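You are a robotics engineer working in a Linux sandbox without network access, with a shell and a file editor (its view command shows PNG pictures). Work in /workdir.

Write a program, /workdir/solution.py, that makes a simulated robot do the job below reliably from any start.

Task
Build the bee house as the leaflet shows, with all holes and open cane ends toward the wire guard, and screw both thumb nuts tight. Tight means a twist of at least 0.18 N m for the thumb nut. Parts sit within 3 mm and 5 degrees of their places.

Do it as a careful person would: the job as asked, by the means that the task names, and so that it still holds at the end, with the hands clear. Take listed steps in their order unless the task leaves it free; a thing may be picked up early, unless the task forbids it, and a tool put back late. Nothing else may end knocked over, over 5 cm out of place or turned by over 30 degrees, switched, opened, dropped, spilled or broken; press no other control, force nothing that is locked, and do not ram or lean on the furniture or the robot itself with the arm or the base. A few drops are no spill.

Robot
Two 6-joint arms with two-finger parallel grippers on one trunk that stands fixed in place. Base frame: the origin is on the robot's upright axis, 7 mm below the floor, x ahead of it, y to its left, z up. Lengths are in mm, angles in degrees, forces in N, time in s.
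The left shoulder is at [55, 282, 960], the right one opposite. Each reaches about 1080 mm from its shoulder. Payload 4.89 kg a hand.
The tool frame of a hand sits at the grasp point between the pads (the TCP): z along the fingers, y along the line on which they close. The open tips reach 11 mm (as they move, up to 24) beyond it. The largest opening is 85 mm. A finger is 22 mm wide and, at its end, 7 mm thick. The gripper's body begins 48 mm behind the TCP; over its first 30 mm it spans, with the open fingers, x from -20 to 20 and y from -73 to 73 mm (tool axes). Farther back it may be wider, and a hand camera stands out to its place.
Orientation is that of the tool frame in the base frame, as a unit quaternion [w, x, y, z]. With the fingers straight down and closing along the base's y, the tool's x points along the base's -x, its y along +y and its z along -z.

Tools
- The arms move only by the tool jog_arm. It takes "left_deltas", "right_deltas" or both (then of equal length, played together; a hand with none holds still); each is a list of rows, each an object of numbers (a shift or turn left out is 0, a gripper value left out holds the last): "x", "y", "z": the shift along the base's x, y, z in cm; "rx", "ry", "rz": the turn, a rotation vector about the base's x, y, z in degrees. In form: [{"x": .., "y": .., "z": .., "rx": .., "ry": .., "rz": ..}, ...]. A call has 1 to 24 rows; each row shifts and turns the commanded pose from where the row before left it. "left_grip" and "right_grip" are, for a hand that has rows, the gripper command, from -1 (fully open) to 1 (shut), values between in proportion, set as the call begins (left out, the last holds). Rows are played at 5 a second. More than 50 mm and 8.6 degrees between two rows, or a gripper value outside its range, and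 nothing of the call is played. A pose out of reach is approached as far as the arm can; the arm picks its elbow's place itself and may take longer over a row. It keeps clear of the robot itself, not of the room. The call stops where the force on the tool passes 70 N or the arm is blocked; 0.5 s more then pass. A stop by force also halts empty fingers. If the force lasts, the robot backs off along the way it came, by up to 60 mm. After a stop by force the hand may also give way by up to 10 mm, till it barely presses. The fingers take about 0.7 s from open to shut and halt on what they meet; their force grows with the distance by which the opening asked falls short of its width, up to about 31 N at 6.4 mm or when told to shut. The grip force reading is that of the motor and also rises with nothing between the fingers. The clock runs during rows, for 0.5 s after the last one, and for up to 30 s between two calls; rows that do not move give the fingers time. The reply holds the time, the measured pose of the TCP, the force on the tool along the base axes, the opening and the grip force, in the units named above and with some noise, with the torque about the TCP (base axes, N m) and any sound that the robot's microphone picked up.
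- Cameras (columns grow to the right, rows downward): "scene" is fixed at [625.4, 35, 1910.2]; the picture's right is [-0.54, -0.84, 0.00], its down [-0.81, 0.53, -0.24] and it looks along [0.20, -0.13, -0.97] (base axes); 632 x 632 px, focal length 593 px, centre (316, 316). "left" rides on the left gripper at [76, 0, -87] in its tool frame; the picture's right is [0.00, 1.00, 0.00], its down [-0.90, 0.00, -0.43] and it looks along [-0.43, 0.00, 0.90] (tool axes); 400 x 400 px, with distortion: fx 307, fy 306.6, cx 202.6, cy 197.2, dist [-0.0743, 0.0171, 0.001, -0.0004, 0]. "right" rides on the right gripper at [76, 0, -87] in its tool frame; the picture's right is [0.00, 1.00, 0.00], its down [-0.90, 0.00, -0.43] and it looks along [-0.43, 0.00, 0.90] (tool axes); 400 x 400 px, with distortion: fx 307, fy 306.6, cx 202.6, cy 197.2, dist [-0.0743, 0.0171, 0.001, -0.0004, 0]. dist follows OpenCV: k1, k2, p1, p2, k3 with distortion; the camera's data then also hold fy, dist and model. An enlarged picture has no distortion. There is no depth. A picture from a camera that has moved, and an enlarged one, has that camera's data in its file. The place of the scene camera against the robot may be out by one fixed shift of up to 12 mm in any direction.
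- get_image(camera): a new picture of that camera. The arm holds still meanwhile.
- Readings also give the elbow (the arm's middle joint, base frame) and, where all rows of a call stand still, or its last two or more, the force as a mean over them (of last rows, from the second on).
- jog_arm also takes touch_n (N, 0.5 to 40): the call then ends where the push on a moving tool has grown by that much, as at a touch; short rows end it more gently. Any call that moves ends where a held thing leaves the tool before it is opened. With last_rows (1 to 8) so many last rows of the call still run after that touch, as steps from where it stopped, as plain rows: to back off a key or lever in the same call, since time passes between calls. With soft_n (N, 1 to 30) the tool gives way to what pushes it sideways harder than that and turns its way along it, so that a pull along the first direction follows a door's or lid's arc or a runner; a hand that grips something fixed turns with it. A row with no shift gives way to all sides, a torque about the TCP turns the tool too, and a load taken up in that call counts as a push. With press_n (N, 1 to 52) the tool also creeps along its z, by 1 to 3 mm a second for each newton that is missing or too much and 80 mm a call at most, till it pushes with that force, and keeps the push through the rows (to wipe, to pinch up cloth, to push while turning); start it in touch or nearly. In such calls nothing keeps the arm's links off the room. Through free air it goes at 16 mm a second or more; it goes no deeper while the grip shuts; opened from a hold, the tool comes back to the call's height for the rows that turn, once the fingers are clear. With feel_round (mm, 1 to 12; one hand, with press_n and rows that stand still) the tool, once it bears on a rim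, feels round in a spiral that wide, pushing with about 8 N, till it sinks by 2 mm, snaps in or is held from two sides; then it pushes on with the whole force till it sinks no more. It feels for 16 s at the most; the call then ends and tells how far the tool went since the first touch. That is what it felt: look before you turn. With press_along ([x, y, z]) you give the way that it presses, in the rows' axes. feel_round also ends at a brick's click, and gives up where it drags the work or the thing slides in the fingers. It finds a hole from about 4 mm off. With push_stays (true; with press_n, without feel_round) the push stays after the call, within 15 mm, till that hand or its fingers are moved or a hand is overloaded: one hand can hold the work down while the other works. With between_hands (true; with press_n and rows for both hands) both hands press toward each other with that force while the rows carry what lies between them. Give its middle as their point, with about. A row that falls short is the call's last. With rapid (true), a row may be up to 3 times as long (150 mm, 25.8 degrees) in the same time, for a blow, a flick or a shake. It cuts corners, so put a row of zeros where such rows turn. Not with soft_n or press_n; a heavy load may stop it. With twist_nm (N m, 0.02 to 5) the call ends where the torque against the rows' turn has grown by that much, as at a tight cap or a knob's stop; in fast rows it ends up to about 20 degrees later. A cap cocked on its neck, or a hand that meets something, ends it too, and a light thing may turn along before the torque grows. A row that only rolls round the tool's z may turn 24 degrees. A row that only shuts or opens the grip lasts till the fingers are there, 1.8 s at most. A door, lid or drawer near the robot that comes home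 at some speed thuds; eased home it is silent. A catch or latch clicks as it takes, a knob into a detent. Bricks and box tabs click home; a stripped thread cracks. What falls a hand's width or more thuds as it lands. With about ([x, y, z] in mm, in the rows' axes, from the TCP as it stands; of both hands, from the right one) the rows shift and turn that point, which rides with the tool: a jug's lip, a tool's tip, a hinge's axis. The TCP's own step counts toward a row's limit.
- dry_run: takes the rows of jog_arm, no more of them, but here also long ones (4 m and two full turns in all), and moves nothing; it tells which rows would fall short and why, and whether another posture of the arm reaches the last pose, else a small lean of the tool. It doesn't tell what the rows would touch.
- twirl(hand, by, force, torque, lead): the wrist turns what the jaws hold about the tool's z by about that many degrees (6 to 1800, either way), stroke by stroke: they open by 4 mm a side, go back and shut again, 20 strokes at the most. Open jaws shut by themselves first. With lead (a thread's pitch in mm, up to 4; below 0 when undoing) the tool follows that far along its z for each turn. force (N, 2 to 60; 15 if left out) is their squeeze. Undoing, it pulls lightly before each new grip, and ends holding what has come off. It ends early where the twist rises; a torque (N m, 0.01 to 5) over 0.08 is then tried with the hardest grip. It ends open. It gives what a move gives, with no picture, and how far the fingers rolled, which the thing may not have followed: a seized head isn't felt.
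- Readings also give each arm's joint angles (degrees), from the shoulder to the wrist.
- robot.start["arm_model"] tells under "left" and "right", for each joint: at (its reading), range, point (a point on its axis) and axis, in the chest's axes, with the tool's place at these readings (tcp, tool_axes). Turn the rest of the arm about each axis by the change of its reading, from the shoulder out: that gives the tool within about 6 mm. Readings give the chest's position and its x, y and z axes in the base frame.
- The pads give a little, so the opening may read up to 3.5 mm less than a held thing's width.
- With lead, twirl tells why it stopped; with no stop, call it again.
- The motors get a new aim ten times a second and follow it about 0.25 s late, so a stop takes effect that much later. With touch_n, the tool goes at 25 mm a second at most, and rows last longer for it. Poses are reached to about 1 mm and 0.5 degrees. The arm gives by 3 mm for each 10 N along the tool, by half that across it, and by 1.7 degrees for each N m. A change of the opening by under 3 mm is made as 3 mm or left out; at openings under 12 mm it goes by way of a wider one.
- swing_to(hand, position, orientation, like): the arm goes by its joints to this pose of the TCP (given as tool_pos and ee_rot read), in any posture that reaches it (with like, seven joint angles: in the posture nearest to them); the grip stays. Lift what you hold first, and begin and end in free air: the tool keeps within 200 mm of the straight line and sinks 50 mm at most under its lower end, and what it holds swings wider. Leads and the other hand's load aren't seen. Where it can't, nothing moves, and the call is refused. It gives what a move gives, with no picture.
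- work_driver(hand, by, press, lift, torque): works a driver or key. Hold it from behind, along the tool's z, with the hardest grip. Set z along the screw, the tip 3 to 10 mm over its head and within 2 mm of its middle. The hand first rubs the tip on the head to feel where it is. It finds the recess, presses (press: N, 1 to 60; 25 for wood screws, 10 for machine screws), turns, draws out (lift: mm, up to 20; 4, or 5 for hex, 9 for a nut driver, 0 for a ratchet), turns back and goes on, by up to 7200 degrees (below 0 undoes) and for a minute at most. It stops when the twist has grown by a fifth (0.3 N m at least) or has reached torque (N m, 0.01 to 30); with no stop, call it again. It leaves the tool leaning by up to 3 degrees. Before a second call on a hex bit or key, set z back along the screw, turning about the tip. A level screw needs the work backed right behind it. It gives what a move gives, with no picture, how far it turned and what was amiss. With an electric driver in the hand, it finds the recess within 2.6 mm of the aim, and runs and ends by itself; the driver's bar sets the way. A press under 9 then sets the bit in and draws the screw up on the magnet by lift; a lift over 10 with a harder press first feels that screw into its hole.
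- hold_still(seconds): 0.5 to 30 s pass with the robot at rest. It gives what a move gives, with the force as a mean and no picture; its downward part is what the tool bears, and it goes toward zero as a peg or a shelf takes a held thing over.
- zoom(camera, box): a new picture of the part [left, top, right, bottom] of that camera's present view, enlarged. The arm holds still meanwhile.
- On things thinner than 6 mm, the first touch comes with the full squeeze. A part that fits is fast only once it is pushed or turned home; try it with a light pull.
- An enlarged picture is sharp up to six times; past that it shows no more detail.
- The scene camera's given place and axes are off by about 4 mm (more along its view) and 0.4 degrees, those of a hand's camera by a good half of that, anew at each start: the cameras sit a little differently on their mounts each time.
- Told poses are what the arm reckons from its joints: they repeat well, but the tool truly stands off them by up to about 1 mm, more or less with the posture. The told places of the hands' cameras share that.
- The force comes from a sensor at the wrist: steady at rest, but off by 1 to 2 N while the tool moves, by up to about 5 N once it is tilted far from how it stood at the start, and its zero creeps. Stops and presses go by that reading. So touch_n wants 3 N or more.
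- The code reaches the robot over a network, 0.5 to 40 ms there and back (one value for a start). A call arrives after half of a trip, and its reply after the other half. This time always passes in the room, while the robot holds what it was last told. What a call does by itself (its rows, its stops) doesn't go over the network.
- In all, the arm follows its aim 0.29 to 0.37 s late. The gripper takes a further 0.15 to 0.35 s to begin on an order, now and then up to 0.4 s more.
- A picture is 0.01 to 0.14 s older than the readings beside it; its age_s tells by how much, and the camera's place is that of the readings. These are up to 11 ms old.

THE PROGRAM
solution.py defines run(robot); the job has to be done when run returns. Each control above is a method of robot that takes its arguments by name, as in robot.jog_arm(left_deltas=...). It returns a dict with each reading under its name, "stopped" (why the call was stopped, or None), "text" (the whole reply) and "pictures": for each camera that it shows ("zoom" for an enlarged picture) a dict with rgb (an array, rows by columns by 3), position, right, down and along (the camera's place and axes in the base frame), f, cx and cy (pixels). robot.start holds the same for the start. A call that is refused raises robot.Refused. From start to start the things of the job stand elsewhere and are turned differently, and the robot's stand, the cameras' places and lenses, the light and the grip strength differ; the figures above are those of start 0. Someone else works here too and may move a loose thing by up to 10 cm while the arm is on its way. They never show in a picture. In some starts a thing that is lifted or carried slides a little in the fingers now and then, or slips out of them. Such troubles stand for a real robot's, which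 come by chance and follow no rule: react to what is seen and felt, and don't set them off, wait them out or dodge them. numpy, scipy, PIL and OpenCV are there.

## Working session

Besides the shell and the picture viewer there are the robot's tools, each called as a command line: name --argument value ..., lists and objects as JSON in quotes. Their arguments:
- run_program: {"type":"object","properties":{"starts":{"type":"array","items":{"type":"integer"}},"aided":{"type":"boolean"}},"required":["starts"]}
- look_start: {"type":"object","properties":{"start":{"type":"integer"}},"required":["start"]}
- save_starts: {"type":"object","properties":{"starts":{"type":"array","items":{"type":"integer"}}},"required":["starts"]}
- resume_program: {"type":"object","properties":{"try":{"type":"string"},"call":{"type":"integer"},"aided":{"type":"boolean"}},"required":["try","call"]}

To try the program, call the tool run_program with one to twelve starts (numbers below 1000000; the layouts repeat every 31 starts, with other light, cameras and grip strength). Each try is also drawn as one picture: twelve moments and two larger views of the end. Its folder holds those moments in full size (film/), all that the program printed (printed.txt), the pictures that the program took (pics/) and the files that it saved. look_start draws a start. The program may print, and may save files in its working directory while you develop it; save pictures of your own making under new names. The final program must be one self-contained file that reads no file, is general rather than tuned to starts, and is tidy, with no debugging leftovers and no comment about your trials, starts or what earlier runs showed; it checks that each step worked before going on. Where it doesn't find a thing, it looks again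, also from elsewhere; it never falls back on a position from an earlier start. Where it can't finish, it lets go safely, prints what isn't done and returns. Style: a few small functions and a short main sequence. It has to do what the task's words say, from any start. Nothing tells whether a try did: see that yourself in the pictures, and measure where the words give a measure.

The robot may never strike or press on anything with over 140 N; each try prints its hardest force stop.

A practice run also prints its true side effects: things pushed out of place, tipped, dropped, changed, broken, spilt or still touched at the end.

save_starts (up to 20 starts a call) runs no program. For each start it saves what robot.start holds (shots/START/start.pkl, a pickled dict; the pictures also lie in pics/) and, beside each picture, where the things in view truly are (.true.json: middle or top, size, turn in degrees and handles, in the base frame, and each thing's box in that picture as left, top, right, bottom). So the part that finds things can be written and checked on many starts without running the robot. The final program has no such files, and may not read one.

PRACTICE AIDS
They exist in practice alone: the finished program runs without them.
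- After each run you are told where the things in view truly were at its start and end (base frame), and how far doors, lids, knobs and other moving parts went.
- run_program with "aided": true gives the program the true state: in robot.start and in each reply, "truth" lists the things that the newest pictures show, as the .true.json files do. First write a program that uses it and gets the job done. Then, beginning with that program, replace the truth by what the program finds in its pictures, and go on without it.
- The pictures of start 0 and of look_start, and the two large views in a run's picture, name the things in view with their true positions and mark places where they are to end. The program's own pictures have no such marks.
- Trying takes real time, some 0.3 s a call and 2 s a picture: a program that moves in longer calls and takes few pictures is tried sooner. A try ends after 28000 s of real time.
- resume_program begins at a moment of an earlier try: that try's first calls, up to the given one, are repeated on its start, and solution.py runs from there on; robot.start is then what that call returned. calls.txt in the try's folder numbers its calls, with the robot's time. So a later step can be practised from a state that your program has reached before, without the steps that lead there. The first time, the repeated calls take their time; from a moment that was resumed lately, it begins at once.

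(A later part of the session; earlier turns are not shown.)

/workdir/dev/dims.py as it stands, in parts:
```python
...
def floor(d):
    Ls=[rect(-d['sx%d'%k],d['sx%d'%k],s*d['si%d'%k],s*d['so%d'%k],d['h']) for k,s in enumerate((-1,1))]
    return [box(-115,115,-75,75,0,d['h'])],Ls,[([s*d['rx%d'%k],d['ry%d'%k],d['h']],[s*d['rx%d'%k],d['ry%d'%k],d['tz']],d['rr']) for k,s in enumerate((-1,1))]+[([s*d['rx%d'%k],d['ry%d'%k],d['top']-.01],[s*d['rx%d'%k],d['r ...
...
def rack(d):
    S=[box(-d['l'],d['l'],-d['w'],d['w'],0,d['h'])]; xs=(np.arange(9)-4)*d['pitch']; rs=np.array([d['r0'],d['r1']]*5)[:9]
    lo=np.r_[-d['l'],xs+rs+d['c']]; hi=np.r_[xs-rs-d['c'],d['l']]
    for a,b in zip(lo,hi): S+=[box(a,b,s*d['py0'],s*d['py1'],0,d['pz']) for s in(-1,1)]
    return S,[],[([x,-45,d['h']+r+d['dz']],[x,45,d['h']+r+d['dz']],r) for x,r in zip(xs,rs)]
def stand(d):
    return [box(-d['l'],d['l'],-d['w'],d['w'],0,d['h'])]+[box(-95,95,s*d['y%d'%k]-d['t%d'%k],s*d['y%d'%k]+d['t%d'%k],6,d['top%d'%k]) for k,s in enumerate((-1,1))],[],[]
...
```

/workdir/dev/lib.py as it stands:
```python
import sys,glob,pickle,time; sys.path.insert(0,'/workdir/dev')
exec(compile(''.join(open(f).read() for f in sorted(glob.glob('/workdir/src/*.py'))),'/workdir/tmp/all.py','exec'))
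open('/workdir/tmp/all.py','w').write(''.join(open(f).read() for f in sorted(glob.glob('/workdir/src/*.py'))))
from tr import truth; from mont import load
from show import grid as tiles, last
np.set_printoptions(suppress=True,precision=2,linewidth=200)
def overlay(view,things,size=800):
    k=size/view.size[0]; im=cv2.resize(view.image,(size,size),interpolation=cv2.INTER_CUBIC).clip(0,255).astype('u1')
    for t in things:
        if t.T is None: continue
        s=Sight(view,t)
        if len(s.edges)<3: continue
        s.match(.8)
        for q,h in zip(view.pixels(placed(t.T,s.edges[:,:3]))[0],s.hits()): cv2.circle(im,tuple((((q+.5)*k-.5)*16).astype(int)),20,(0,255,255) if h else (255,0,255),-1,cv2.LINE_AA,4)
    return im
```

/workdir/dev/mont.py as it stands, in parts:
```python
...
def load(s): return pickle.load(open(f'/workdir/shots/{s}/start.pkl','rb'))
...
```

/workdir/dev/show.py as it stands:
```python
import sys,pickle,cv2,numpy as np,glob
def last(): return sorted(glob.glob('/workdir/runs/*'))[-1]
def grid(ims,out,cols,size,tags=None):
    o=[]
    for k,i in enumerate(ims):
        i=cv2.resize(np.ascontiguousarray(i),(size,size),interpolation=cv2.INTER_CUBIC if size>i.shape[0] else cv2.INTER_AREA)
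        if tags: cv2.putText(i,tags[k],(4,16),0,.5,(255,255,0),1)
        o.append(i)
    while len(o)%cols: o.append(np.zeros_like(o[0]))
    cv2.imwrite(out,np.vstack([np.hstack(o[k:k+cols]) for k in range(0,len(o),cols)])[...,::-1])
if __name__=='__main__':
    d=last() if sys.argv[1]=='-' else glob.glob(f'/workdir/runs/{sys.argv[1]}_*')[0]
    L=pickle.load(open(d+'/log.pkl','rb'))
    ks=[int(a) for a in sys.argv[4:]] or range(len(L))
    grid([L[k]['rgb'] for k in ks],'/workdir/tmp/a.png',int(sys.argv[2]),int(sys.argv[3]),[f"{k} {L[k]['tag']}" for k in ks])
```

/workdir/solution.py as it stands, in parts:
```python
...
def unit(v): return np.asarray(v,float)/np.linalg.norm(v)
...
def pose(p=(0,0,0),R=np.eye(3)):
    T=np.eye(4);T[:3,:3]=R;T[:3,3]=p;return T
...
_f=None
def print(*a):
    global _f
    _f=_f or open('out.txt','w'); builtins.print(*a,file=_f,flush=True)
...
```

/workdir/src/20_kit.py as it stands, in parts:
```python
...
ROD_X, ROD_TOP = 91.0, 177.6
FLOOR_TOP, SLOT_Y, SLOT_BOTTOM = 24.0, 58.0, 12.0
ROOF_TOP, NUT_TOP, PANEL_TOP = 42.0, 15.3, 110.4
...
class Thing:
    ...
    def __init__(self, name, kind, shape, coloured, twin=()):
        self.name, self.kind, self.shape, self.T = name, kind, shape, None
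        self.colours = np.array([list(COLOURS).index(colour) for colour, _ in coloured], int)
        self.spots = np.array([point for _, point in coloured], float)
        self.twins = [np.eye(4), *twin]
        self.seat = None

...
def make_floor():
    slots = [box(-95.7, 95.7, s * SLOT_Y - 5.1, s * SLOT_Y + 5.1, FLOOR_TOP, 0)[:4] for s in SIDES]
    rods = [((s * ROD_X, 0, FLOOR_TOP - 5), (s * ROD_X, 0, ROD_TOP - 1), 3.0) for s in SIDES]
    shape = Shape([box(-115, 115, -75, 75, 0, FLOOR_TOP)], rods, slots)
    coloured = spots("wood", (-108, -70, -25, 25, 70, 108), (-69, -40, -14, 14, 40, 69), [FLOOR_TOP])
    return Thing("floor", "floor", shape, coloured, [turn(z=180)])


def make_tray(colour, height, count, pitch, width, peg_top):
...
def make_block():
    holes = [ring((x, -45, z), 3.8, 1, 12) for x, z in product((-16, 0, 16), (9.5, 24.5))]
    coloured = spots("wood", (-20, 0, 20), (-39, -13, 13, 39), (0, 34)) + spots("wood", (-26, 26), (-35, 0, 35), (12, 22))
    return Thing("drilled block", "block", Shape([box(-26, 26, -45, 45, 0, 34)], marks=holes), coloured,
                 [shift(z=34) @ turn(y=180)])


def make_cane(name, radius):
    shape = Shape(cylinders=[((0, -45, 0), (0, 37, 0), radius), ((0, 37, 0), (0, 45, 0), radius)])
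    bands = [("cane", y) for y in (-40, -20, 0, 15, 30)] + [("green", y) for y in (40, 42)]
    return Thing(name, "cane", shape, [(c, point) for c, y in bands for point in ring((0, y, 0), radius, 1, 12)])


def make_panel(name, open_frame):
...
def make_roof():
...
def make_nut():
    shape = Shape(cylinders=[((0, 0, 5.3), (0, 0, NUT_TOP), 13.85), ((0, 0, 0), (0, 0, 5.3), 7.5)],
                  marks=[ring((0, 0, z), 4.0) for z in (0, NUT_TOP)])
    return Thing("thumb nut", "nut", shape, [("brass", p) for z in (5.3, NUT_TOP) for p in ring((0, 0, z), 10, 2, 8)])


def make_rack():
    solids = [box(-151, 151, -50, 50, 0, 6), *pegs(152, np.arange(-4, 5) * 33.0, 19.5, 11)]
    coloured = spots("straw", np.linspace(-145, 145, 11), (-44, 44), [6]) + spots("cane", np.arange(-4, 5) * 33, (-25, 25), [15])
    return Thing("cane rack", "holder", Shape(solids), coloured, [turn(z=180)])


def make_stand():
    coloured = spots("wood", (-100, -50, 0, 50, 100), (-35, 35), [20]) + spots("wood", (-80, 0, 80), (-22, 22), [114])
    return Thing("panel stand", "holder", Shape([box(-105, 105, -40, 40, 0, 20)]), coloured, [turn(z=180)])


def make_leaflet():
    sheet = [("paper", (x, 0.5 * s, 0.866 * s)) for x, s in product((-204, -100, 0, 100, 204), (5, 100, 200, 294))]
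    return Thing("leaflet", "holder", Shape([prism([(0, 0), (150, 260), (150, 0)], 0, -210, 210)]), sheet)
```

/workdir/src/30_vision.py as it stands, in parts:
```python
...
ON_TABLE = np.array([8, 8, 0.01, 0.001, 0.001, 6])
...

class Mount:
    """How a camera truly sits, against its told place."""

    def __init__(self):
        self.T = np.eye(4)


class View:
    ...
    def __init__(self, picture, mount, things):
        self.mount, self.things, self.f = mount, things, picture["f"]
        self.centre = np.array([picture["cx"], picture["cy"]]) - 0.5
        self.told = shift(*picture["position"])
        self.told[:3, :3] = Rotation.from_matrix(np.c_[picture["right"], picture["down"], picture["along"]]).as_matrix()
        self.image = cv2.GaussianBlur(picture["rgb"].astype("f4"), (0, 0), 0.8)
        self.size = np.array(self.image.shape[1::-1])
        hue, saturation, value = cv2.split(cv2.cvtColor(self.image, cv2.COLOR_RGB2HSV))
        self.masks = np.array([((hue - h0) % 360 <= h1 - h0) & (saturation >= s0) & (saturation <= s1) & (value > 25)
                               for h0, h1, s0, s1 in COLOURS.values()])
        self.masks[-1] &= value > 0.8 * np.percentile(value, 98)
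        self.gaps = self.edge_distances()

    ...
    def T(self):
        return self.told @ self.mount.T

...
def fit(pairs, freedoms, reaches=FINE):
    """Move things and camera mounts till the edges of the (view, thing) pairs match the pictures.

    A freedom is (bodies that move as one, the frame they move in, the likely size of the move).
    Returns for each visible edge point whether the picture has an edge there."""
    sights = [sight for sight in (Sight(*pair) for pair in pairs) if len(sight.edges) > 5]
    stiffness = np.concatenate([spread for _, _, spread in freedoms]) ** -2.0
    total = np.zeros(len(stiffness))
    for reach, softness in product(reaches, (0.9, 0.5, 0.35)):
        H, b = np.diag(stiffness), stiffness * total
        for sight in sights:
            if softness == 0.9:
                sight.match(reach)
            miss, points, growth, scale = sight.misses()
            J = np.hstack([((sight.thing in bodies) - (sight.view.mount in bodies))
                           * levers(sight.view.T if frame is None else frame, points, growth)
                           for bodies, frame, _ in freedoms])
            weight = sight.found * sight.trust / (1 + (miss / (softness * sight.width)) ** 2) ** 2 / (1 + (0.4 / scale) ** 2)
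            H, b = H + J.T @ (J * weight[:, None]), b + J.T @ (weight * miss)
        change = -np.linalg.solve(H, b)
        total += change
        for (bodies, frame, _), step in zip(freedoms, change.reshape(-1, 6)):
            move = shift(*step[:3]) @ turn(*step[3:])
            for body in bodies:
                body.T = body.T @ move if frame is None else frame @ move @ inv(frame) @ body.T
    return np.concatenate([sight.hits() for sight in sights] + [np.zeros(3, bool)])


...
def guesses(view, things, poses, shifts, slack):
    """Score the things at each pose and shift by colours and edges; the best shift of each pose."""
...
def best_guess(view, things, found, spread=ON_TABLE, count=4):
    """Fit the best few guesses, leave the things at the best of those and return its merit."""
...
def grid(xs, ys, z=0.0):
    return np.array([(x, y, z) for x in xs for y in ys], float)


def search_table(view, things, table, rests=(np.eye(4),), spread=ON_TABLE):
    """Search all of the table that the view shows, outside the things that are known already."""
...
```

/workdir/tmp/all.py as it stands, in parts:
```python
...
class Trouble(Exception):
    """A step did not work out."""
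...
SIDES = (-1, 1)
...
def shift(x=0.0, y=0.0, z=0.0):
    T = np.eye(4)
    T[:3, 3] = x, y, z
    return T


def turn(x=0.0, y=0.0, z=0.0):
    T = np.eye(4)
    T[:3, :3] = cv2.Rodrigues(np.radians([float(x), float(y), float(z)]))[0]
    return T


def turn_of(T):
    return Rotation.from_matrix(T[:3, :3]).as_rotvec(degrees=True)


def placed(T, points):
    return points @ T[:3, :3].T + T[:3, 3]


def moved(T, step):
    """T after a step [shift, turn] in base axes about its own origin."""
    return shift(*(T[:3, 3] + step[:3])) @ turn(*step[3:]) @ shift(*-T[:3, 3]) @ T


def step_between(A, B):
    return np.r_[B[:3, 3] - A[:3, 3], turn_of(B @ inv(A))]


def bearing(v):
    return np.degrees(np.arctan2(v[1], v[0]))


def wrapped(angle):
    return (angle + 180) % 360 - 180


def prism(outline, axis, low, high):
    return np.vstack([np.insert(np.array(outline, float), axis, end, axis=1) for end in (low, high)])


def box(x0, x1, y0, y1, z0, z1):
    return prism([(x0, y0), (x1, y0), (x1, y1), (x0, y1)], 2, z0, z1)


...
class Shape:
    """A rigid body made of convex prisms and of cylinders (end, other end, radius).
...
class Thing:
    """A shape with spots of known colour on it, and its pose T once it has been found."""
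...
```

View /workdir/tmp/a.png

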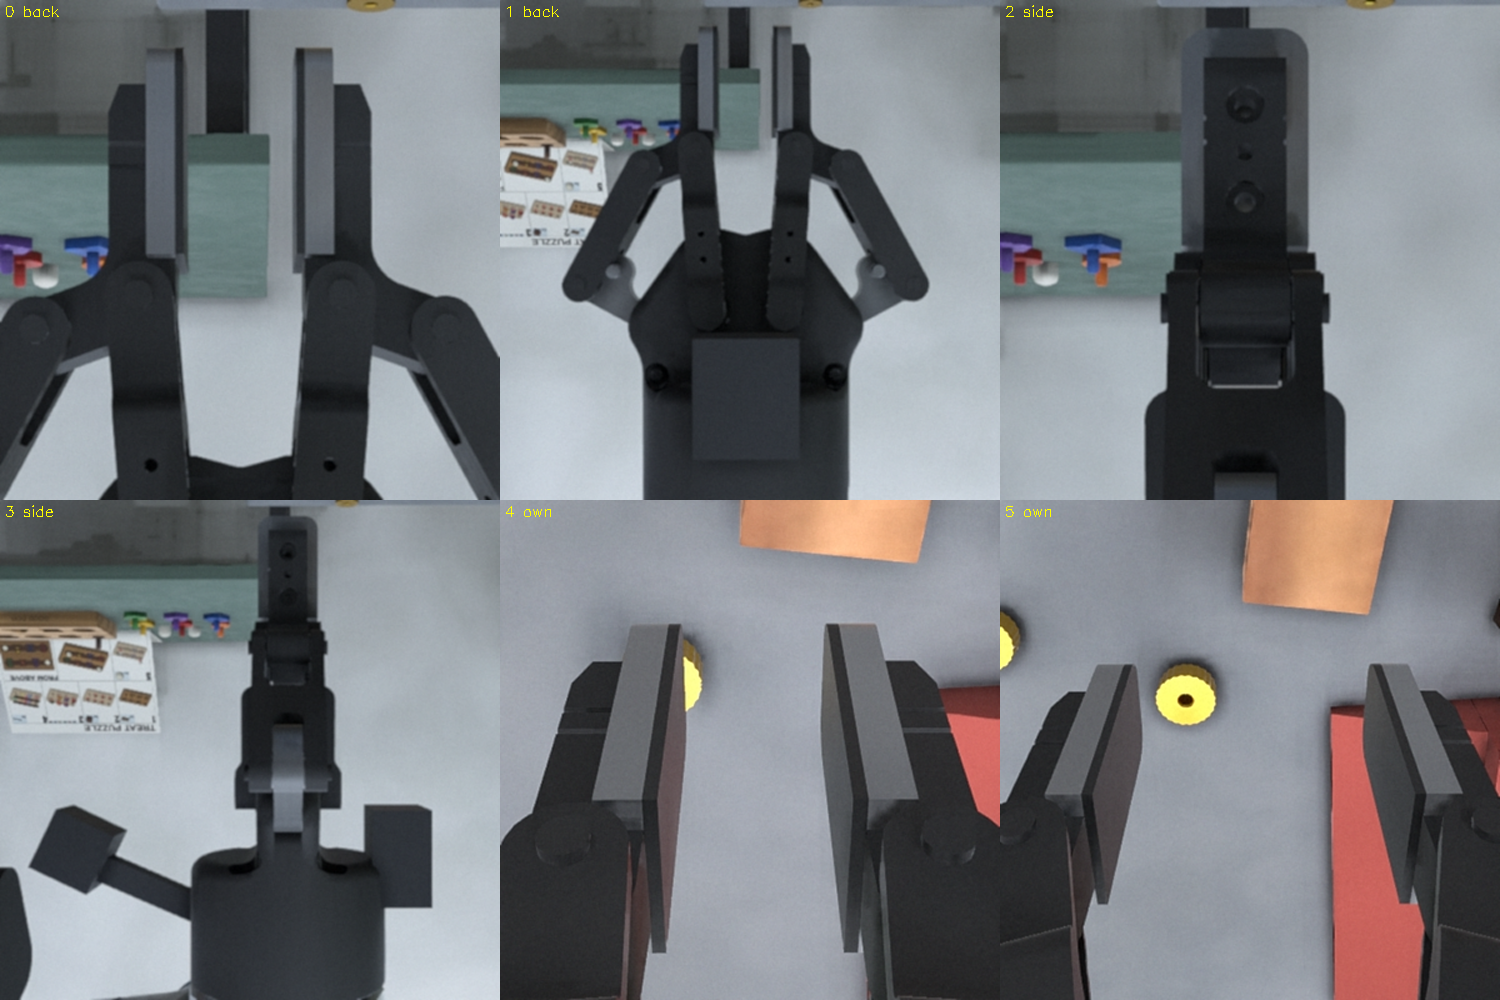

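```bash
cd /workdir && cat > src/40_arm.py <<'E'

# ---------------------------------------------------------------------------------------- arms

DOWN = turn(y=180)
UPPER_ARM, FOREARM, WRIST_OFFSET, WRIST_LINK, HAND_LENGTH = 425.0, 392.0, 134.0, 100.0, 242.0
LINKS = [Shape(cylinders=[((0, 0, -55), (0, 0, length), radius)])
         for length, radius in ((UPPER_ARM + 55, 62), (FOREARM + 40, 46), (WRIST_OFFSET, 42), (WRIST_LINK, 42), (110, 42))]


def tip_of(width):
    """How far the finger tips reach beyond the TCP at an opening."""
    return np.sqrt(57.49 ** 2 - (width / 2 - 5.7) ** 2) - 33


@lru_cache(None)
def hand_shape(width):
    h, t = width / 2, tip_of(width)
    finger = [(11, [(h, t), (h + 6.6, t), (h + 6.6, t - 37.5), (h, t - 37.5)]),
              (7.5, [(h + 5, t - 6.3), (h + 11.1, t - 6.3), (h + 13.1, t - 11.3), (h + 13.1, t - 38), (h + 5, t - 38)]),
              (14, [(h + 1, t - 38), (h + 14, t - 38), (h + 32, t - 45), (h + 38, t - 60), (h / 2, t - 60)]),
              (18, [(h / 2, t - 60), (h + 38, t - 60), (64 + h / 5, -66), (64 + h / 5, -92), (5, -92)])]
    solids = [prism([(s * y, z) for y, z in outline], 0, -x, x) for x, outline in finger for s in SIDES]
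    solids += [prism([(-20, -48), (20, -48), (42, -80), (42, -100), (-42, -100), (-42, -80)], 0, -20, 20),
               prism([(63, -92), (84, -82), (100, -106), (78, -117)], 1, -15, 15),
               prism([(30, -118), (72, -98), (76, -106), (30, -128)], 1, -6, 6), box(-56, -30, -17, 17, -122, -83)]
    return Shape(solids, [((0, 0, -135), (0, 0, -97), 38.5)])


@lru_cache(None)
def pad_shape(width):
    """The pads as the hand's own camera sees them."""
    h, t = width / 2, tip_of(width)
    outline = [(-11, t - 37.5), (11, t - 37.5), (11, t - 4), (7, t), (-7, t), (-11, t - 4)]
    return Shape([prism(outline, 1, s * h, s * (h + 1.6)) for s in SIDES],
                 marks=[box(11, 11, s * (h + 1.6), s * (h + 6.7), t - 37.5, t - 4)[[1, 2, 6, 5]] for s in SIDES])


def body(shape, T):
    """A passing stand-in for a piece of the robot or for what it carries."""
    thing = Thing("robot", "robot", shape, [])
    thing.T = T
    return thing


def pointing(start, end):
    z = unit(end - start)
    x = unit(np.cross(z, [0.31, 0.57, 0.76]))
    return np.vstack([np.c_[x, np.cross(z, x), z, start], [0, 0, 0, 1]])


def line(A, B, pace=45.0, long_way=False):
    """Eased poses from A to B.  What is level at both ends stays level."""
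    q = Rotation.from_matrix((B @ inv(A))[:3, :3]).as_quat()
    yaw = wrapped(2 * bearing(q[[3, 2]]))
    tilt, way = turn_of(turn(z=-yaw) @ B @ inv(A)), B[:3, 3] - A[:3, 3]
    yaw -= long_way * np.copysign(360, yaw)
    count = int(max(norm(way) / pace, np.hypot(yaw, norm(tilt)) / min(8.2, pace / 3)))
    parts = np.cumsum([0.3, 0.7, *[1] * count, 0.6, 0.3, 0.1]) / (count + 2)
    return [moved(moved(A, np.r_[part * way, part * tilt]), np.r_[0, 0, 0, 0, 0, part * yaw]) for part in parts]


class Arm:
    """One arm: its readings, the pose it was last sent to (aim) and the thing it holds."""

    def __init__(self, robot, name):
        self.robot, self.name, self.held, self.grasp = robot, name, None, None
        self.shoulder = np.add(robot.start["chest position"], robot.start["arm_model"][name]["point"][0])
        self.side = np.sign(self.shoulder[1])
        self.home = shift(*self.shoulder + [320, 30 * self.side, 20]) @ DOWN
        self.read(robot.start)
        self.aim = self.T
        self.camera = Camera(robot, name, self)

    def read(self, reply):
        self.T = shift(*reply[f"{self.name}_tool_pos"])
        self.T[:3, :3] = Rotation.from_quat(np.roll(reply[f"{self.name}_ee_rot"], -1)).as_matrix()
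        self.force, self.torque = (np.array(reply[f"{self.name}_ft_{what}"]) for what in ("force", "torque"))
        self.width = float(np.clip(reply[f"{self.name}_grip_width"], 0, 86))
        if self.held:
            self.held.T = self.T @ inv(self.grasp)

    def wrist_of(self, T):
        """For tool poses: the wrist's three joints from the forearm on, and the elbow's axis."""
        last = T[..., :3, 3] - HAND_LENGTH * T[..., :3, 2]
        x, y, _ = np.moveaxis(last - self.shoulder, -1, 0)
        heading = np.arctan2(y, x) + self.side * np.arcsin(WRIST_OFFSET / np.maximum(np.hypot(x, y), WRIST_OFFSET))
        axis = np.stack([-np.sin(heading), np.cos(heading), 0 * heading], -1)
        middle = last - WRIST_LINK * unit(np.cross(T[..., :3, 2], axis))
        return middle + self.side * WRIST_OFFSET * axis, middle, last, axis

    def spin_of(self, T):
        _, middle, last, _ = self.wrist_of(T)
        return bearing([((middle - last) * T[..., :3, k]).sum(-1) for k in (0, 1)])

    def spare_reach(self, T):
        """How much farther the arm could stretch at tool poses; below 0 where it can't take them."""
        first, _, _, axis = self.wrist_of(T)
        span = first - self.shoulder
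        easy = (abs(self.spin_of(T)) < 166) & (abs((axis * T[..., :3, 2]).sum(-1)) < 0.9) & (np.cross(span, axis)[..., 2] > 150)
        return np.where(easy, UPPER_ARM + FOREARM - 7 - norm(span, axis=-1), -999.0)

    def drawn_in(self, T):
        """The pose, shifted level toward the shoulder as far as the arm's length demands."""
        span = self.wrist_of(T)[0] - self.shoulder
        excess = norm(span[:2]) - np.sqrt(max(0, (UPPER_ARM + FOREARM - 7.5) ** 2 - span[2] ** 2))
        return shift(*-max(0, excess) * unit(span[:2])) @ T

    def bodies(self, T=None, width=None):
        """The hand and the links at a tool pose."""
        T, width = self.T if T is None else T, self.width if width is None else width
        first, middle, last, axis = self.wrist_of(T)
        way, span = unit(first - self.shoulder), norm(first - self.shoulder)
        foot = min(UPPER_ARM, (UPPER_ARM ** 2 - FOREARM ** 2 + span ** 2) / (2 * span))
        elbow = self.shoulder + foot * way + np.sqrt(UPPER_ARM ** 2 - foot ** 2) * np.cross(way, axis)
        ends = [(self.shoulder + middle - first, elbow + middle - first), (elbow, first), (first, middle), (middle, last),
                (last, T[:3, 3])]
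        return [body(hand_shape(round(width)), T)] + [body(link, pointing(*end)) for link, end in zip(LINKS, ends)]

    def jog(self, poses, width=None, **options):
        """Go through the poses, five a second.  Returns why the arm stopped short, or None."""
        if width is not None:
            options[f"{self.name}_grip"] = float(np.clip(1 - 2 * width / 85, -1, 1))
        for start in range(0, len(poses), 24):
            aims = [self.aim, *poses[start:start + 24]]
            steps = [step_between(A, B) / [10, 10, 10, 1, 1, 1] for A, B in zip(aims, aims[1:])]
            rows = [dict(zip(("x", "y", "z", "rx", "ry", "rz"), step.round(5).tolist())) for step in steps]
            reply = self.robot.jog_arm(**{f"{self.name}_deltas": rows}, **options)
            self.read(reply)
            self.aim = self.T if reply["stopped"] else aims[-1]
            if reply["stopped"]:
                return reply["stopped"]
        return None

    def move(self, poses, width=None):
        """Go through the poses in free air."""
        stop = self.jog(poses + poses[-1:], width)
        if stop or norm(self.T[:3, 3] - self.aim[:3, 3]) > 6:
            self.aim = self.T
            raise Trouble(f"the {self.name} arm stopped short ({stop})")

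    def grip(self, width):
        self.jog([self.aim], width)

E
python - <<'E'
import re
p='/workdir/src/30_vision.py'; s=open(p).read()
a=s.index('class Mount:'); b=s.index('        self.image = cv2.Gauss')
s=s[:a]+'''def told_pose(picture):
    T = shift(*picture["position"])
    T[:3, :3] = Rotation.from_matrix(np.c_[picture["right"], picture["down"], picture["along"]]).as_matrix()
    return T


class Camera:
    """A camera, fixed or on an arm.  T is how it truly sits against its told place."""

    def __init__(self, robot, name, arm=None):
        self.robot, self.name, self.arm, self.T = robot, name, arm, np.eye(4)
        self.lens = robot.start["pictures"][name]
        self.fixing = inv(self.carrier()) @ told_pose(self.lens)

    def carrier(self):
        return self.arm.T if self.arm else np.eye(4)

    def picture(self, points=None, margin=0.0):
        """An enlarged picture of the points with a margin, or of the whole view."""
        size = len(self.lens["rgb"])
        low, high = np.zeros(2), np.full(2, size)
        if points is not None:
            q = placed(inv(self.carrier() @ self.fixing @ self.T), points)
            depth = np.maximum(q[:, 2:], 10)
            rays = np.clip([(q[:, :2] + s * margin) / depth for s in SIDES], -1, 1).reshape(-1, 2)
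            rays *= 1 + self.lens.get("dist", [0])[0] * (rays ** 2).sum(1, keepdims=True)
            pixels = np.clip(rays * self.lens["f"] + [self.lens["cx"], self.lens["cy"]], 0, size)
            low, high = pixels.min(0), pixels.max(0)
        half = max(size / 12, *(high - low) / 2)
        middle = np.clip((low + high) / 2, half, size - half)
        return self.robot.zoom(camera=self.name, box=np.r_[middle - half, middle + half].tolist())["pictures"]["zoom"]


class View:
    """One picture, with its camera and the things that may hide each other in it."""

    def __init__(self, picture, camera, things):
        self.camera, self.things, self.f, self.told = camera, things, picture["f"], told_pose(picture)
        self.centre = np.array([picture["cx"], picture["cy"]]) - 0.5
'''+s[b:]
s=s.replace('self.mount.T','self.camera.T').replace('view.mount','view.camera')
open(p,'w').write(s)
E
cat > dev/wrap.py <<'E'


# ---- development recorder
import pickle, traceback, builtins, time as _time
_out = []
def note(*a):
    if not _out: _out.append(open('out.txt', 'w'))
    np.set_printoptions(suppress=True, precision=2, linewidth=200)
    builtins.print('[%d %.0fs]' % (len(_Rec.log), _Rec.now), *a, file=_out[0], flush=True)
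class _Rec:
    log, now = [], 0
    def __init__(s, robot):
        s._r, s.start, s.Refused = robot, robot.start, robot.Refused
        s._f = open('rec.pkl', 'wb'); s._put('start', {}, robot.start); _Rec.log = []
    def _put(s, n, k, r):
        r = dict(r); r['pictures'] = {c: dict(p, rgb=cv2.imencode('.png', p['rgb'])[1]) for c, p in (r.get('pictures') or {}).items()}
        pickle.dump((n, k, r), s._f); s._f.flush(); _Rec.log.append(n); _Rec.now = r.get('time', _Rec.now)
    def __getattr__(s, n):
        def call(**k):
            r = getattr(s._r, n)(**k); s._put(n, k, r); return r
        return call
_run = run
def run(robot):
    t, c = _time.time(), _time.process_time(); _out.clear()
    try: _run(_Rec(robot))
    except Exception: note(traceback.format_exc()); print(traceback.format_exc()[-600:])
    print('real %.0f s, cpu %.0f s, calls %d' % (_time.time() - t, _time.process_time() - c, len(_Rec.log)))
E
cat > dev/build.sh <<'E'
#!/bin/bash
# build.sh final | dev [probe.py]
cd /workdir
if [ "$1" = final ]; then cat src/*.py | grep -v '^\s*note(' > solution.py; else cat src/*.py $2 dev/wrap.py > solution.py; fi
python -m py_compile solution.py && wc -l solution.py
E
chmod +x dev/build.sh
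cat >> dev/lib.py <<'E'
def note(*a): print(*a)
def rundir(tag):
    if tag=='-': return last()
    return sorted(glob.glob(f'/workdir/runs/{tag}_*') or glob.glob(f'/workdir/runs/*_{tag}'))[-1]
def records(tag):
    out=[]
    with open(rundir(tag)+'/rec.pkl','rb') as f:
        while True:
            try: out.append(pickle.load(f))
            except EOFError: return out
def decoded(r): return dict(r,pictures={c:dict(p,rgb=cv2.imdecode(p['rgb'],1)) for c,p in r['pictures'].items()})
class End(BaseException): pass
class Replay:
    class Refused(Exception): pass
    def __init__(s,tag,stop=None):
        s.L=records(tag); s.start=decoded(s.L[0][2]); s.i=0; s.stop=stop or len(s.L)-1
    def __getattr__(s,n):
        def call(**k):
            if s.i>=s.stop: raise End
            s.i+=1
            if s.L[s.i][0]!=n: print('diverged at',s.i,n,s.L[s.i][0]); raise End
            return decoded(s.L[s.i][2])
        return call
E
df -h /workdir | tail -1; du -sh runs; python dev/show.py 006 4 400 4 5 6 7 8 10 17 22 59 60 67 68 69 86 88 62
```

```text
/dev/vda        252G  1.7G   80G   3% /
151M	runs
```

View /workdir/tmp/a.png

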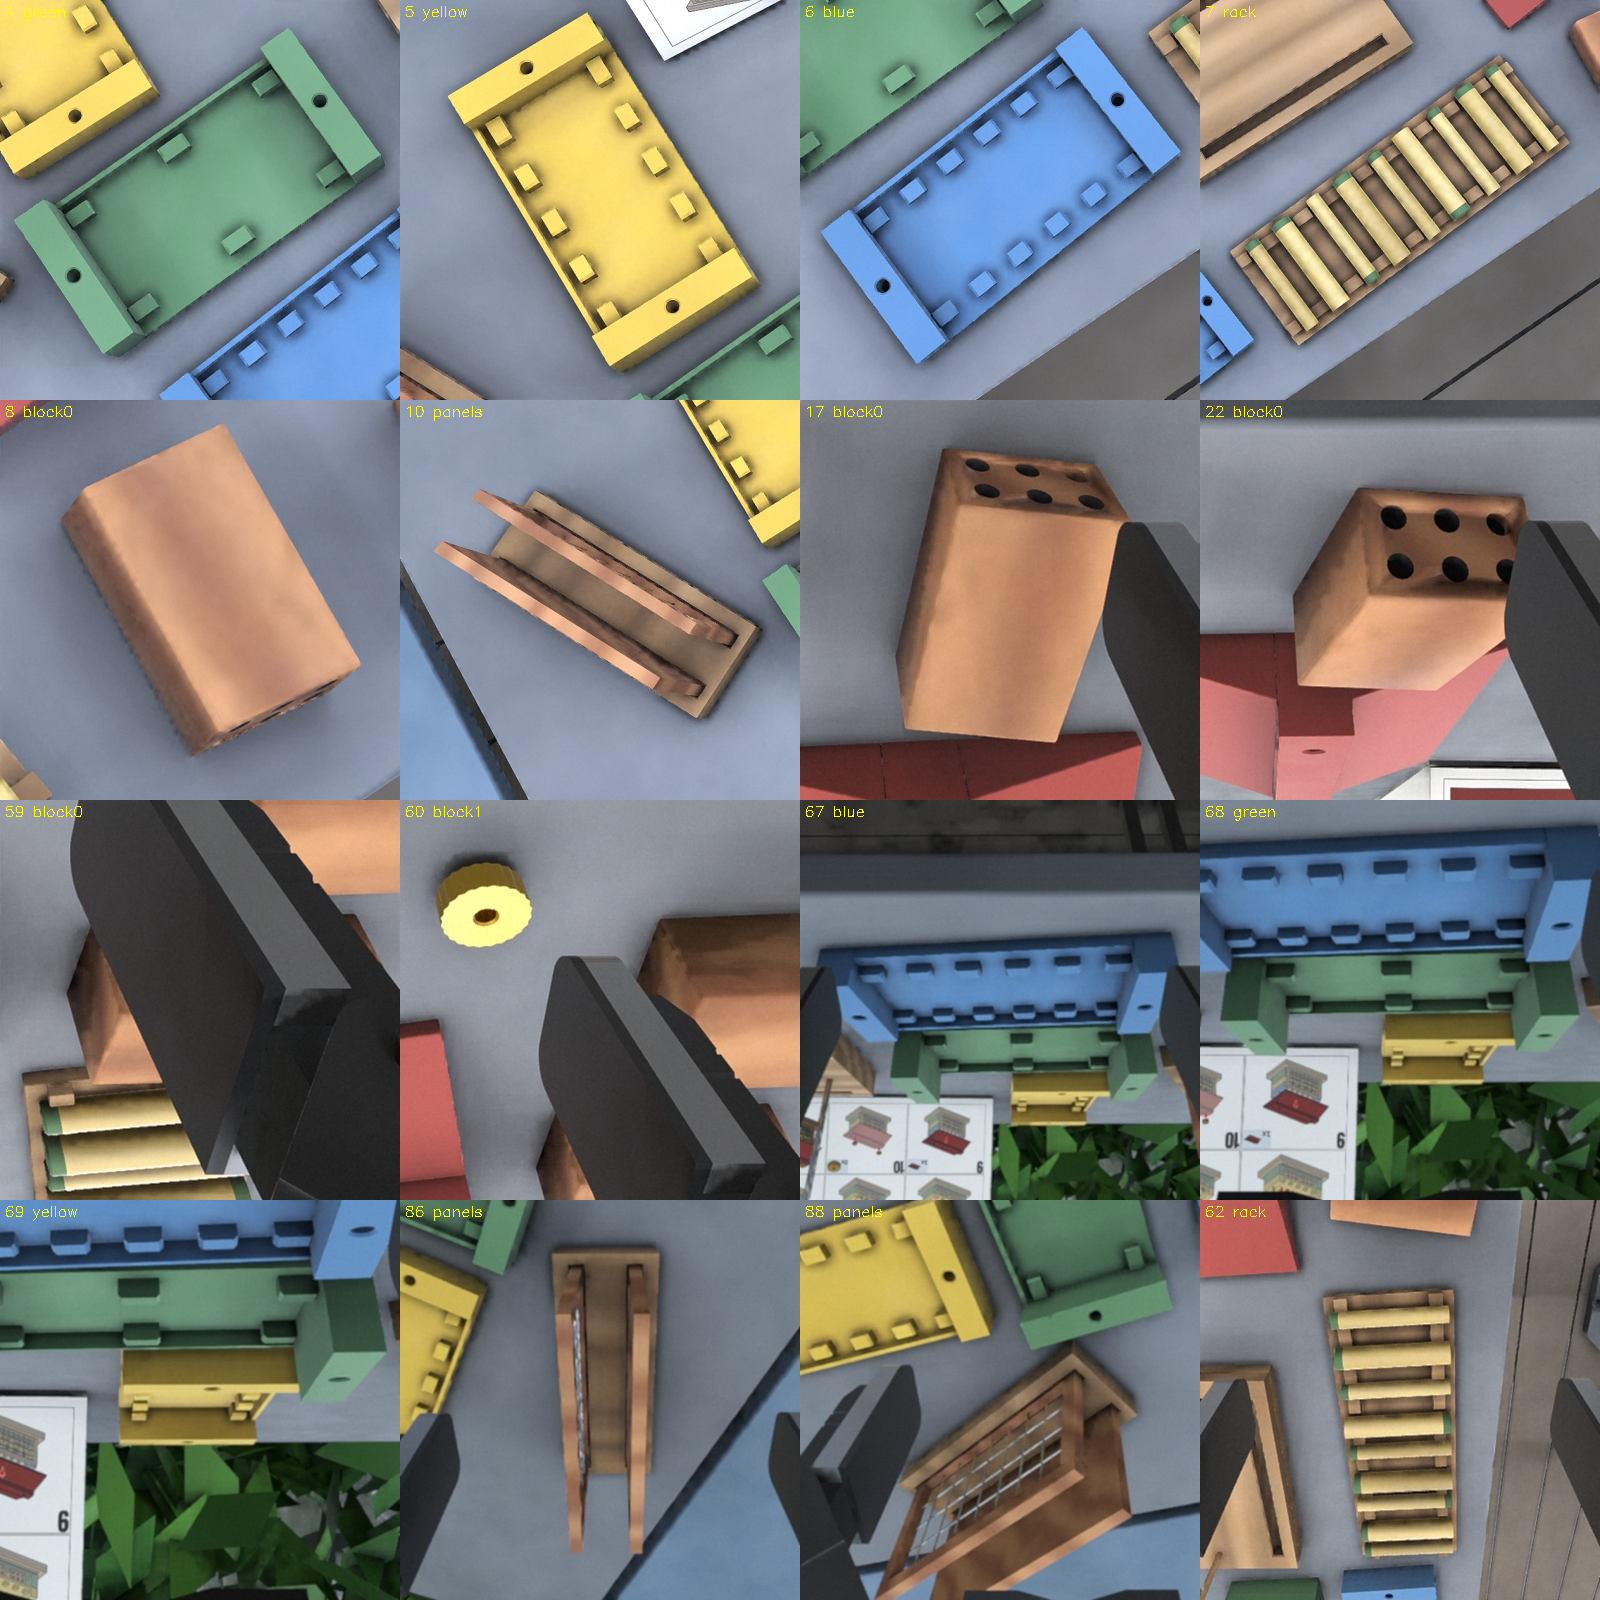

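```bash
cd /workdir && cat >> src/20_kit.py <<'E'

def make_parts():
    """The parts in the leaflet's order, each with its seat on the floor."""
    layers = [(make_tray("green", 44, 2, 72, 52, 17), [make_block() for _ in range(2)]),
              (make_tray("yellow", 30, 4, 35, 18, 15.5), [make_cane("thick cane", 9.0) for _ in range(4)]),
              (make_tray("blue", 25, 5, 29, 13, 14.5), [make_cane("thin cane", 6.5) for _ in range(5)])]
    seats, height = [], FLOOR_TOP
    for tray, fillers in layers:
        seats.append((tray, shift(z=height)))
        seats += [(filler, shift(x, 0, height + 8 - filler.shape.low[2])) for filler, x in zip(fillers, tray.nests)]
        height += tray.shape.high[2]
    seats += [(make_panel("wire guard", True), shift(0, -SLOT_Y, SLOT_BOTTOM)),
              (make_panel("back panel", False), shift(0, SLOT_Y, SLOT_BOTTOM)), (make_roof(), shift(z=height))]
    seats += [(make_nut(), shift(s * ROD_X, 0, height + ROOF_TOP)) for s in SIDES]
    for part, seat in seats:
        part.seat = seat
    return [part for part, _ in seats]

E
cat >> src/30_vision.py <<'E'

def search_near(view, things, radius, spread=ON_TABLE):
    """Search within radius of where the things are thought to be."""
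    poses = [moved(things[0].T, np.r_[0, 0, 0, 0, 0, yaw]) for yaw in np.arange(-6, 7, 2)]
    offsets = np.linspace(-radius, radius, 29)
    return best_guess(view, things, guesses(view, things, poses, grid(offsets, offsets), 2 + radius / 8), spread)

E
cat > src/50_bench.py <<'E'

# ------------------------------------------------------------------------------------ the bench

def gap_between(a, b, far):
    """Roughly the distance between two things, up to far."""
    for one, other in ((a, b), (b, a)):
        T, low, high = inv(other.T) @ one.T, other.shape.low - far, other.shape.high + far
        corners = placed(T, one.shape.corners)
        if (corners.min(0) > high).any() or (corners.max(0) < low).any():
            break
        points = placed(T, one.shape.wire)
        far = other.shape.distance(points[((points > low) & (points < high)).all(1)]).min(initial=far)
        if far <= 0:
            break
    return far


def clearance(bodies, obstacles, far):
    middles, radii = np.array([o.middle for o in obstacles]), np.array([o.shape.radius for o in obstacles])
    for one in bodies:
        for near in np.flatnonzero(norm(middles - one.middle, axis=1) < radii + one.shape.radius + far):
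            far = gap_between(one, obstacles[near], far) if far > 0 else far
    return far


class Bench:
    """The robot and all that is known of the things on its table."""

    def __init__(self, robot):
        self.robot, self.scene = robot, Camera(robot, "scene")
        self.arms = [Arm(robot, "left"), Arm(robot, "right")]
        self.floor, self.rack, self.stand, self.leaflet = make_floor(), make_rack(), make_stand(), make_leaflet()
        self.parts = make_parts()
        self.things = [self.leaflet, self.floor, self.rack, self.stand, *self.parts]
        self.table = 740.0  # a usual height, till it has been measured

    def of_kind(self, *kinds):
        return [thing for kind in kinds for thing in self.things if thing.kind == kind]

    def lot(self, thing):
        """The thing and all that rests in it."""
        return [thing] + [part for part in self.parts if part.holder is thing]

    def obstacles(self, *leaving_out):
        leaving_out += tuple(arm.held for arm in self.arms)
        return [thing for thing in self.things if thing.T is not None and thing not in leaving_out]

    def room(self, arm, T, width, obstacles, load=None, far=20.0):
        """How far the arm at a pose, with a load (thing, grasp), keeps off obstacles and table."""
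        bodies = arm.bodies(T, width)
        far = min(far, *(placed(b.T, b.shape.corners)[:, 2].min() - self.table for b in bodies))
        return clearance(bodies + ([body(load[0].shape, T @ inv(load[1]))] if load else []), obstacles, far)

    def route(self, arm, A, B, width, obstacles, load=None):
        """The lowest clear way up, across and down from one tool pose to another, or None."""
        def clear(poses, margin):
            return all(self.room(arm, T, width, obstacles, load, margin) >= margin for T in poses)

        margins = [self.room(arm, T, width, obstacles, load, 16) * 0.75 - 0.3 for T in (A, B)]
        for lift, long_way in sorted(product(range(0, 330, 30), (False, True)), key=lambda way: way[0] + 400 * way[1]):
            tops = [arm.drawn_in(shift(z=max(A[2, 3], B[2, 3]) + lift - T[2, 3]) @ T) for T in (A, B)]
            legs = [(A, tops[0], False), (*tops, long_way), (tops[1], B, False)]
            up, across, down = ([arm.drawn_in(T) for T in line(P, Q, 20, way)] for P, Q, way in legs)
            if ((arm.spare_reach(np.array(across)) > -5).all() and clear(tops + across, 16)
                    and clear(up, margins[0]) and clear(down, margins[1])):
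                return [arm.drawn_in(T) for P, Q, way in legs if not np.allclose(P, Q) for T in line(P, Q, 42, way)] + [B]
        return None

    def travel(self, arm, T, width=None):
        """Take the arm to a pose, and its fingers to an opening, around everything else."""
        others = [b for other in self.arms if other is not arm for b in other.bodies()]
        way = self.route(arm, arm.aim, T, max(arm.width, width or 0), self.obstacles() + others, arm.held and (arm.held, arm.grasp))
        if way is None:
            raise Trouble(f"there is no clear way for the {arm.name} arm")
        arm.move(way, width)

    def park(self, *sparing):
        for arm in self.arms:
            if arm not in sparing and norm(arm.T[:3, 3] - arm.home[:3, 3]) > 10:
                self.travel(arm, arm.home)

    def look(self, camera, things=(), margin=12.0):
        points = np.vstack([placed(t.T, t.shape.corners) for t in things]) if things else None
        robot = [b for arm in self.arms for b in arm.bodies()]
        return View(camera.picture(points, margin), camera, self.things + robot)

    def view_from_hand(self, thing, arms, liking, margin):
        """Look at the thing from the free viewpoint whose line of sight is liked best."""
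        lot, choices = self.lot(thing), []
        corners = np.vstack([placed(t.T, t.shape.corners) for t in lot])
        middle = (corners.min(0) + corners.max(0)) / 2
        distance = max(200, 1.7 * norm(corners - middle, axis=1).max() + 50)
        for arm, yaw, lean, farther in product(arms, range(0, 360, 15), (-25, 0, 20), (0, 60, 130)):
            camera = turn(z=yaw) @ DOWN @ turn(y=-lean) @ arm.camera.fixing
            sight = camera[:3, :3] @ unit(np.array([0, -0.1, 1]))
            camera[:3, 3] = middle - (distance + farther) * sight
            T = camera @ inv(arm.camera.fixing)
            effort = norm(turn_of(T @ inv(arm.T))) / 400 + norm(middle - arm.shoulder) / 300 + farther / 200
            if arm.spare_reach(T) > 0 and abs(arm.spin_of(T)) < 150:
                choices.append((effort - liking(sight), arm, T))
        for _, arm, T in sorted(choices, key=lambda choice: choice[0]):
            if self.room(arm, T, 85, self.obstacles(), far=45) >= 45:
                self.park(arm)
                self.travel(arm, T, 85)
                return self.look(arm.camera, lot, margin)
        raise Trouble(f"no hand can get a view of the {thing.name}")

E
sed -i 's/        self.seat = None/        self.seat = self.holder = None/' src/20_kit.py
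cat > tmp/probe1.py <<'E'

def run(robot):
    b = Bench(robot)
    for arm in b.arms:
        arm.move(line(arm.aim, arm.home))
    view = b.look(b.scene)
    b.rack.T = b.stand.T = np.eye(4)
    canes = b.of_kind("cane")
    lots = [b.leaflet, *b.of_kind("roof", "tray", "floor"), b.rack, b.stand, *b.of_kind("block", "nut")]
    b.rack.T = b.stand.T = None
    for c in canes: c.holder = b.rack
    for c in b.of_kind("panel"): c.holder = b.stand
    for t in lots:
        t.T = np.eye(4)
        if t is b.rack:
            for c, k in zip(canes, (-3, -1, 1, 3, -4, -2, 0, 2, 4)): c.T = shift(33 * k, 0, 6 + c.shape.high[2])
        if t is b.stand:
            for c, k in zip(b.of_kind("panel"), SIDES): c.T = shift(0, 22 * k, 6)
        m = search_table(view, b.lot(t), b.table); note(t.name, m, t.T[:3, 3])
    for t in lots: b.look(b.scene, b.lot(t), 25)
    for arm in b.arms:
        for w in (20, 50, 85):
            arm.grip(w); b.look(arm.camera, [body(pad_shape(arm.width), arm.T)], 9)
    todo = lots[1:]
    for arm in b.arms:
        ref = min(b.of_kind("tray", "roof", "floor"), key=lambda t: norm(t.middle - arm.shoulder))
        sights = []
        for k in range(4):
            v = b.view_from_hand(ref, [arm], lambda s: 3 * min([norm(s - o) for o in sights] + [0.8]), 35); sights.append(unit(ref.middle - v.T[:3, 3]))
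            note('ref', arm.name, ref.name, sights[-1], arm.spin_of(arm.T), step_between(arm.T, arm.aim))
    for t in sorted(todo, key=lambda t: t.T[1, 3]):
        v = b.view_from_hand(t, b.arms, lambda s: 3 * min(abs(s @ t.T[:3, 1]), .65 if t.kind == 'block' or t is b.stand else .4 if t.kind == 'tray' else 0), 35)
        note('view', v.camera.name, t.name, unit(t.middle - v.T[:3, 3]) @ t.T[:3, :3])
    b.park()
    b.look(b.scene)
    pickle.dump([t.T for t in b.things], open('coarse.pkl', 'wb'))
E
dev/build.sh dev tmp/probe1.py
```

```text
867 solution.py
```

run_program --starts '[0,2]' --aided true

```text
start 0: the program ran to its end; ended at 153 s after 79 calls; force stops 0; side effects: none; picture: runs/010_start0/film.png
truly, at the start (base frame, mm): bee house floor middle [912.0, -150.0, 836.0], turned 90.0 degrees; nest tray middle [867.0, 122.0, 769.0], turned -86.0 degrees; drilled block middle [727.0, -415.0, 764.0], turned -97.0 degrees; drilled block middle [700.0, -532.0, 764.0], turned -97.0 degrees; nest tray middle [1042.0, 167.0, 762.0], turned 1.0 degrees; thick bamboo cane middle [725.0, -81.0, 762.0], turned -86.0 degrees; thick bamboo cane middle [729.0, -147.0, 762.0], turned -86.0 degrees; thick bamboo cane middle [733.0, -213.0, 762.0], turned 94.0 degrees; thick bamboo cane middle [737.0, -282.0, 762.0], turned -86.0 degrees; nest tray middle [735.0, 101.0, 760.0], turned -84.0 degrees; thin bamboo cane middle [723.0, -51.0, 760.0], turned -86.0 degrees; thin bamboo cane middle [727.0, -117.0, 760.0], turned 94.0 degrees; thin bamboo cane middle [731.0, -183.0, 760.0], turned -86.0 degrees; thin bamboo cane middle [735.0, -249.0, 760.0], turned -86.0 degrees; thin bamboo cane middle [739.0, -315.0, 760.0], turned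 -86.0 degrees; back panel middle [953.0, 354.0, 809.0], turned 27.0 degrees
truly, at the end (base frame, mm): bee house floor middle [912.0, -150.0, 836.0], turned 90.0 degrees; nest tray middle [867.0, 122.0, 769.0], turned -86.0 degrees; drilled block middle [727.0, -415.0, 764.0], turned -97.0 degrees; drilled block middle [700.0, -532.0, 764.0], turned -97.0 degrees; nest tray middle [1042.0, 167.0, 762.0], turned 1.0 degrees; thick bamboo cane middle [725.0, -81.0, 762.0], turned -86.0 degrees; thick bamboo cane middle [729.0, -147.0, 762.0], turned -86.0 degrees; thick bamboo cane middle [733.0, -213.0, 762.0], turned 94.0 degrees; thick bamboo cane middle [737.0, -282.0, 762.0], turned -86.0 degrees; nest tray middle [735.0, 101.0, 760.0], turned -84.0 degrees; thin bamboo cane middle [723.0, -51.0, 760.0], turned -86.0 degrees; thin bamboo cane middle [727.0, -117.0, 760.0], turned 94.0 degrees; thin bamboo cane middle [731.0, -183.0, 760.0], turned -86.0 degrees; thin bamboo cane middle [735.0, -249.0, 760.0], turned -86.0 degrees; thin bamboo cane middle [739.0, -315.0, 760.0], turned -86.0 degrees; back panel middle [953.0, 354.0, 809.0], turned 27.0 degrees
real 118 s, cpu 17 s, calls 79

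start 2: the program ran to its end; ended at 141 s after 74 calls; force stops 0; side effects: none; picture: runs/010_start2/film.png
truly, at the start (base frame, mm): bee house floor middle [881.0, -168.0, 823.0], turned -95.0 degrees; nest tray middle [834.0, 157.0, 757.0], turned -97.0 degrees; drilled block middle [674.0, -352.0, 752.0], turned 98.0 degrees; drilled block middle [674.0, -459.0, 752.0], turned -70.0 degrees; nest tray middle [977.0, 156.0, 750.0], turned -93.0 degrees; thick bamboo cane middle [718.0, -35.0, 750.0], turned -90.0 degrees; thick bamboo cane middle [718.0, -101.0, 750.0], turned -90.0 degrees; thick bamboo cane middle [718.0, -167.0, 750.0], turned 90.0 degrees; thick bamboo cane middle [719.0, -237.0, 750.0], turned -90.0 degrees; nest tray middle [697.0, 148.0, 747.0], turned -92.0 degrees; thin bamboo cane middle [718.0, -5.0, 747.0], turned -90.0 degrees; thin bamboo cane middle [718.0, -71.0, 747.0], turned 90.0 degrees; thin bamboo cane middle [718.0, -137.0, 747.0], turned -90.0 degrees; thin bamboo cane middle [719.0, -203.0, 747.0], turned -90.0 degrees; thin bamboo cane middle [719.0, -269.0, 747.0], turned -90.0 degrees; back panel middle [835.0, 370.0, 796.0], turned 5.0 degrees
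truly, at the end (base frame, mm): bee house floor middle [881.0, -168.0, 823.0], turned -95.0 degrees; nest tray middle [834.0, 157.0, 757.0], turned -97.0 degrees; drilled block middle [674.0, -352.0, 752.0], turned 98.0 degrees; drilled block middle [674.0, -459.0, 752.0], turned -70.0 degrees; nest tray middle [977.0, 156.0, 750.0], turned -93.0 degrees; thick bamboo cane middle [718.0, -35.0, 750.0], turned -90.0 degrees; thick bamboo cane middle [718.0, -101.0, 750.0], turned -90.0 degrees; thick bamboo cane middle [718.0, -167.0, 750.0], turned 90.0 degrees; thick bamboo cane middle [719.0, -237.0, 750.0], turned -90.0 degrees; nest tray middle [697.0, 148.0, 747.0], turned -92.0 degrees; thin bamboo cane middle [718.0, -5.0, 747.0], turned -90.0 degrees; thin bamboo cane middle [718.0, -71.0, 747.0], turned 90.0 degrees; thin bamboo cane middle [718.0, -137.0, 747.0], turned -90.0 degrees; thin bamboo cane middle [719.0, -203.0, 747.0], turned -90.0 degrees; thin bamboo cane middle [719.0, -269.0, 747.0], turned -90.0 degrees; back panel middle [835.0, 370.0, 796.0], turned 5.0 degrees
real 115 s, cpu 19 s, calls 74
```

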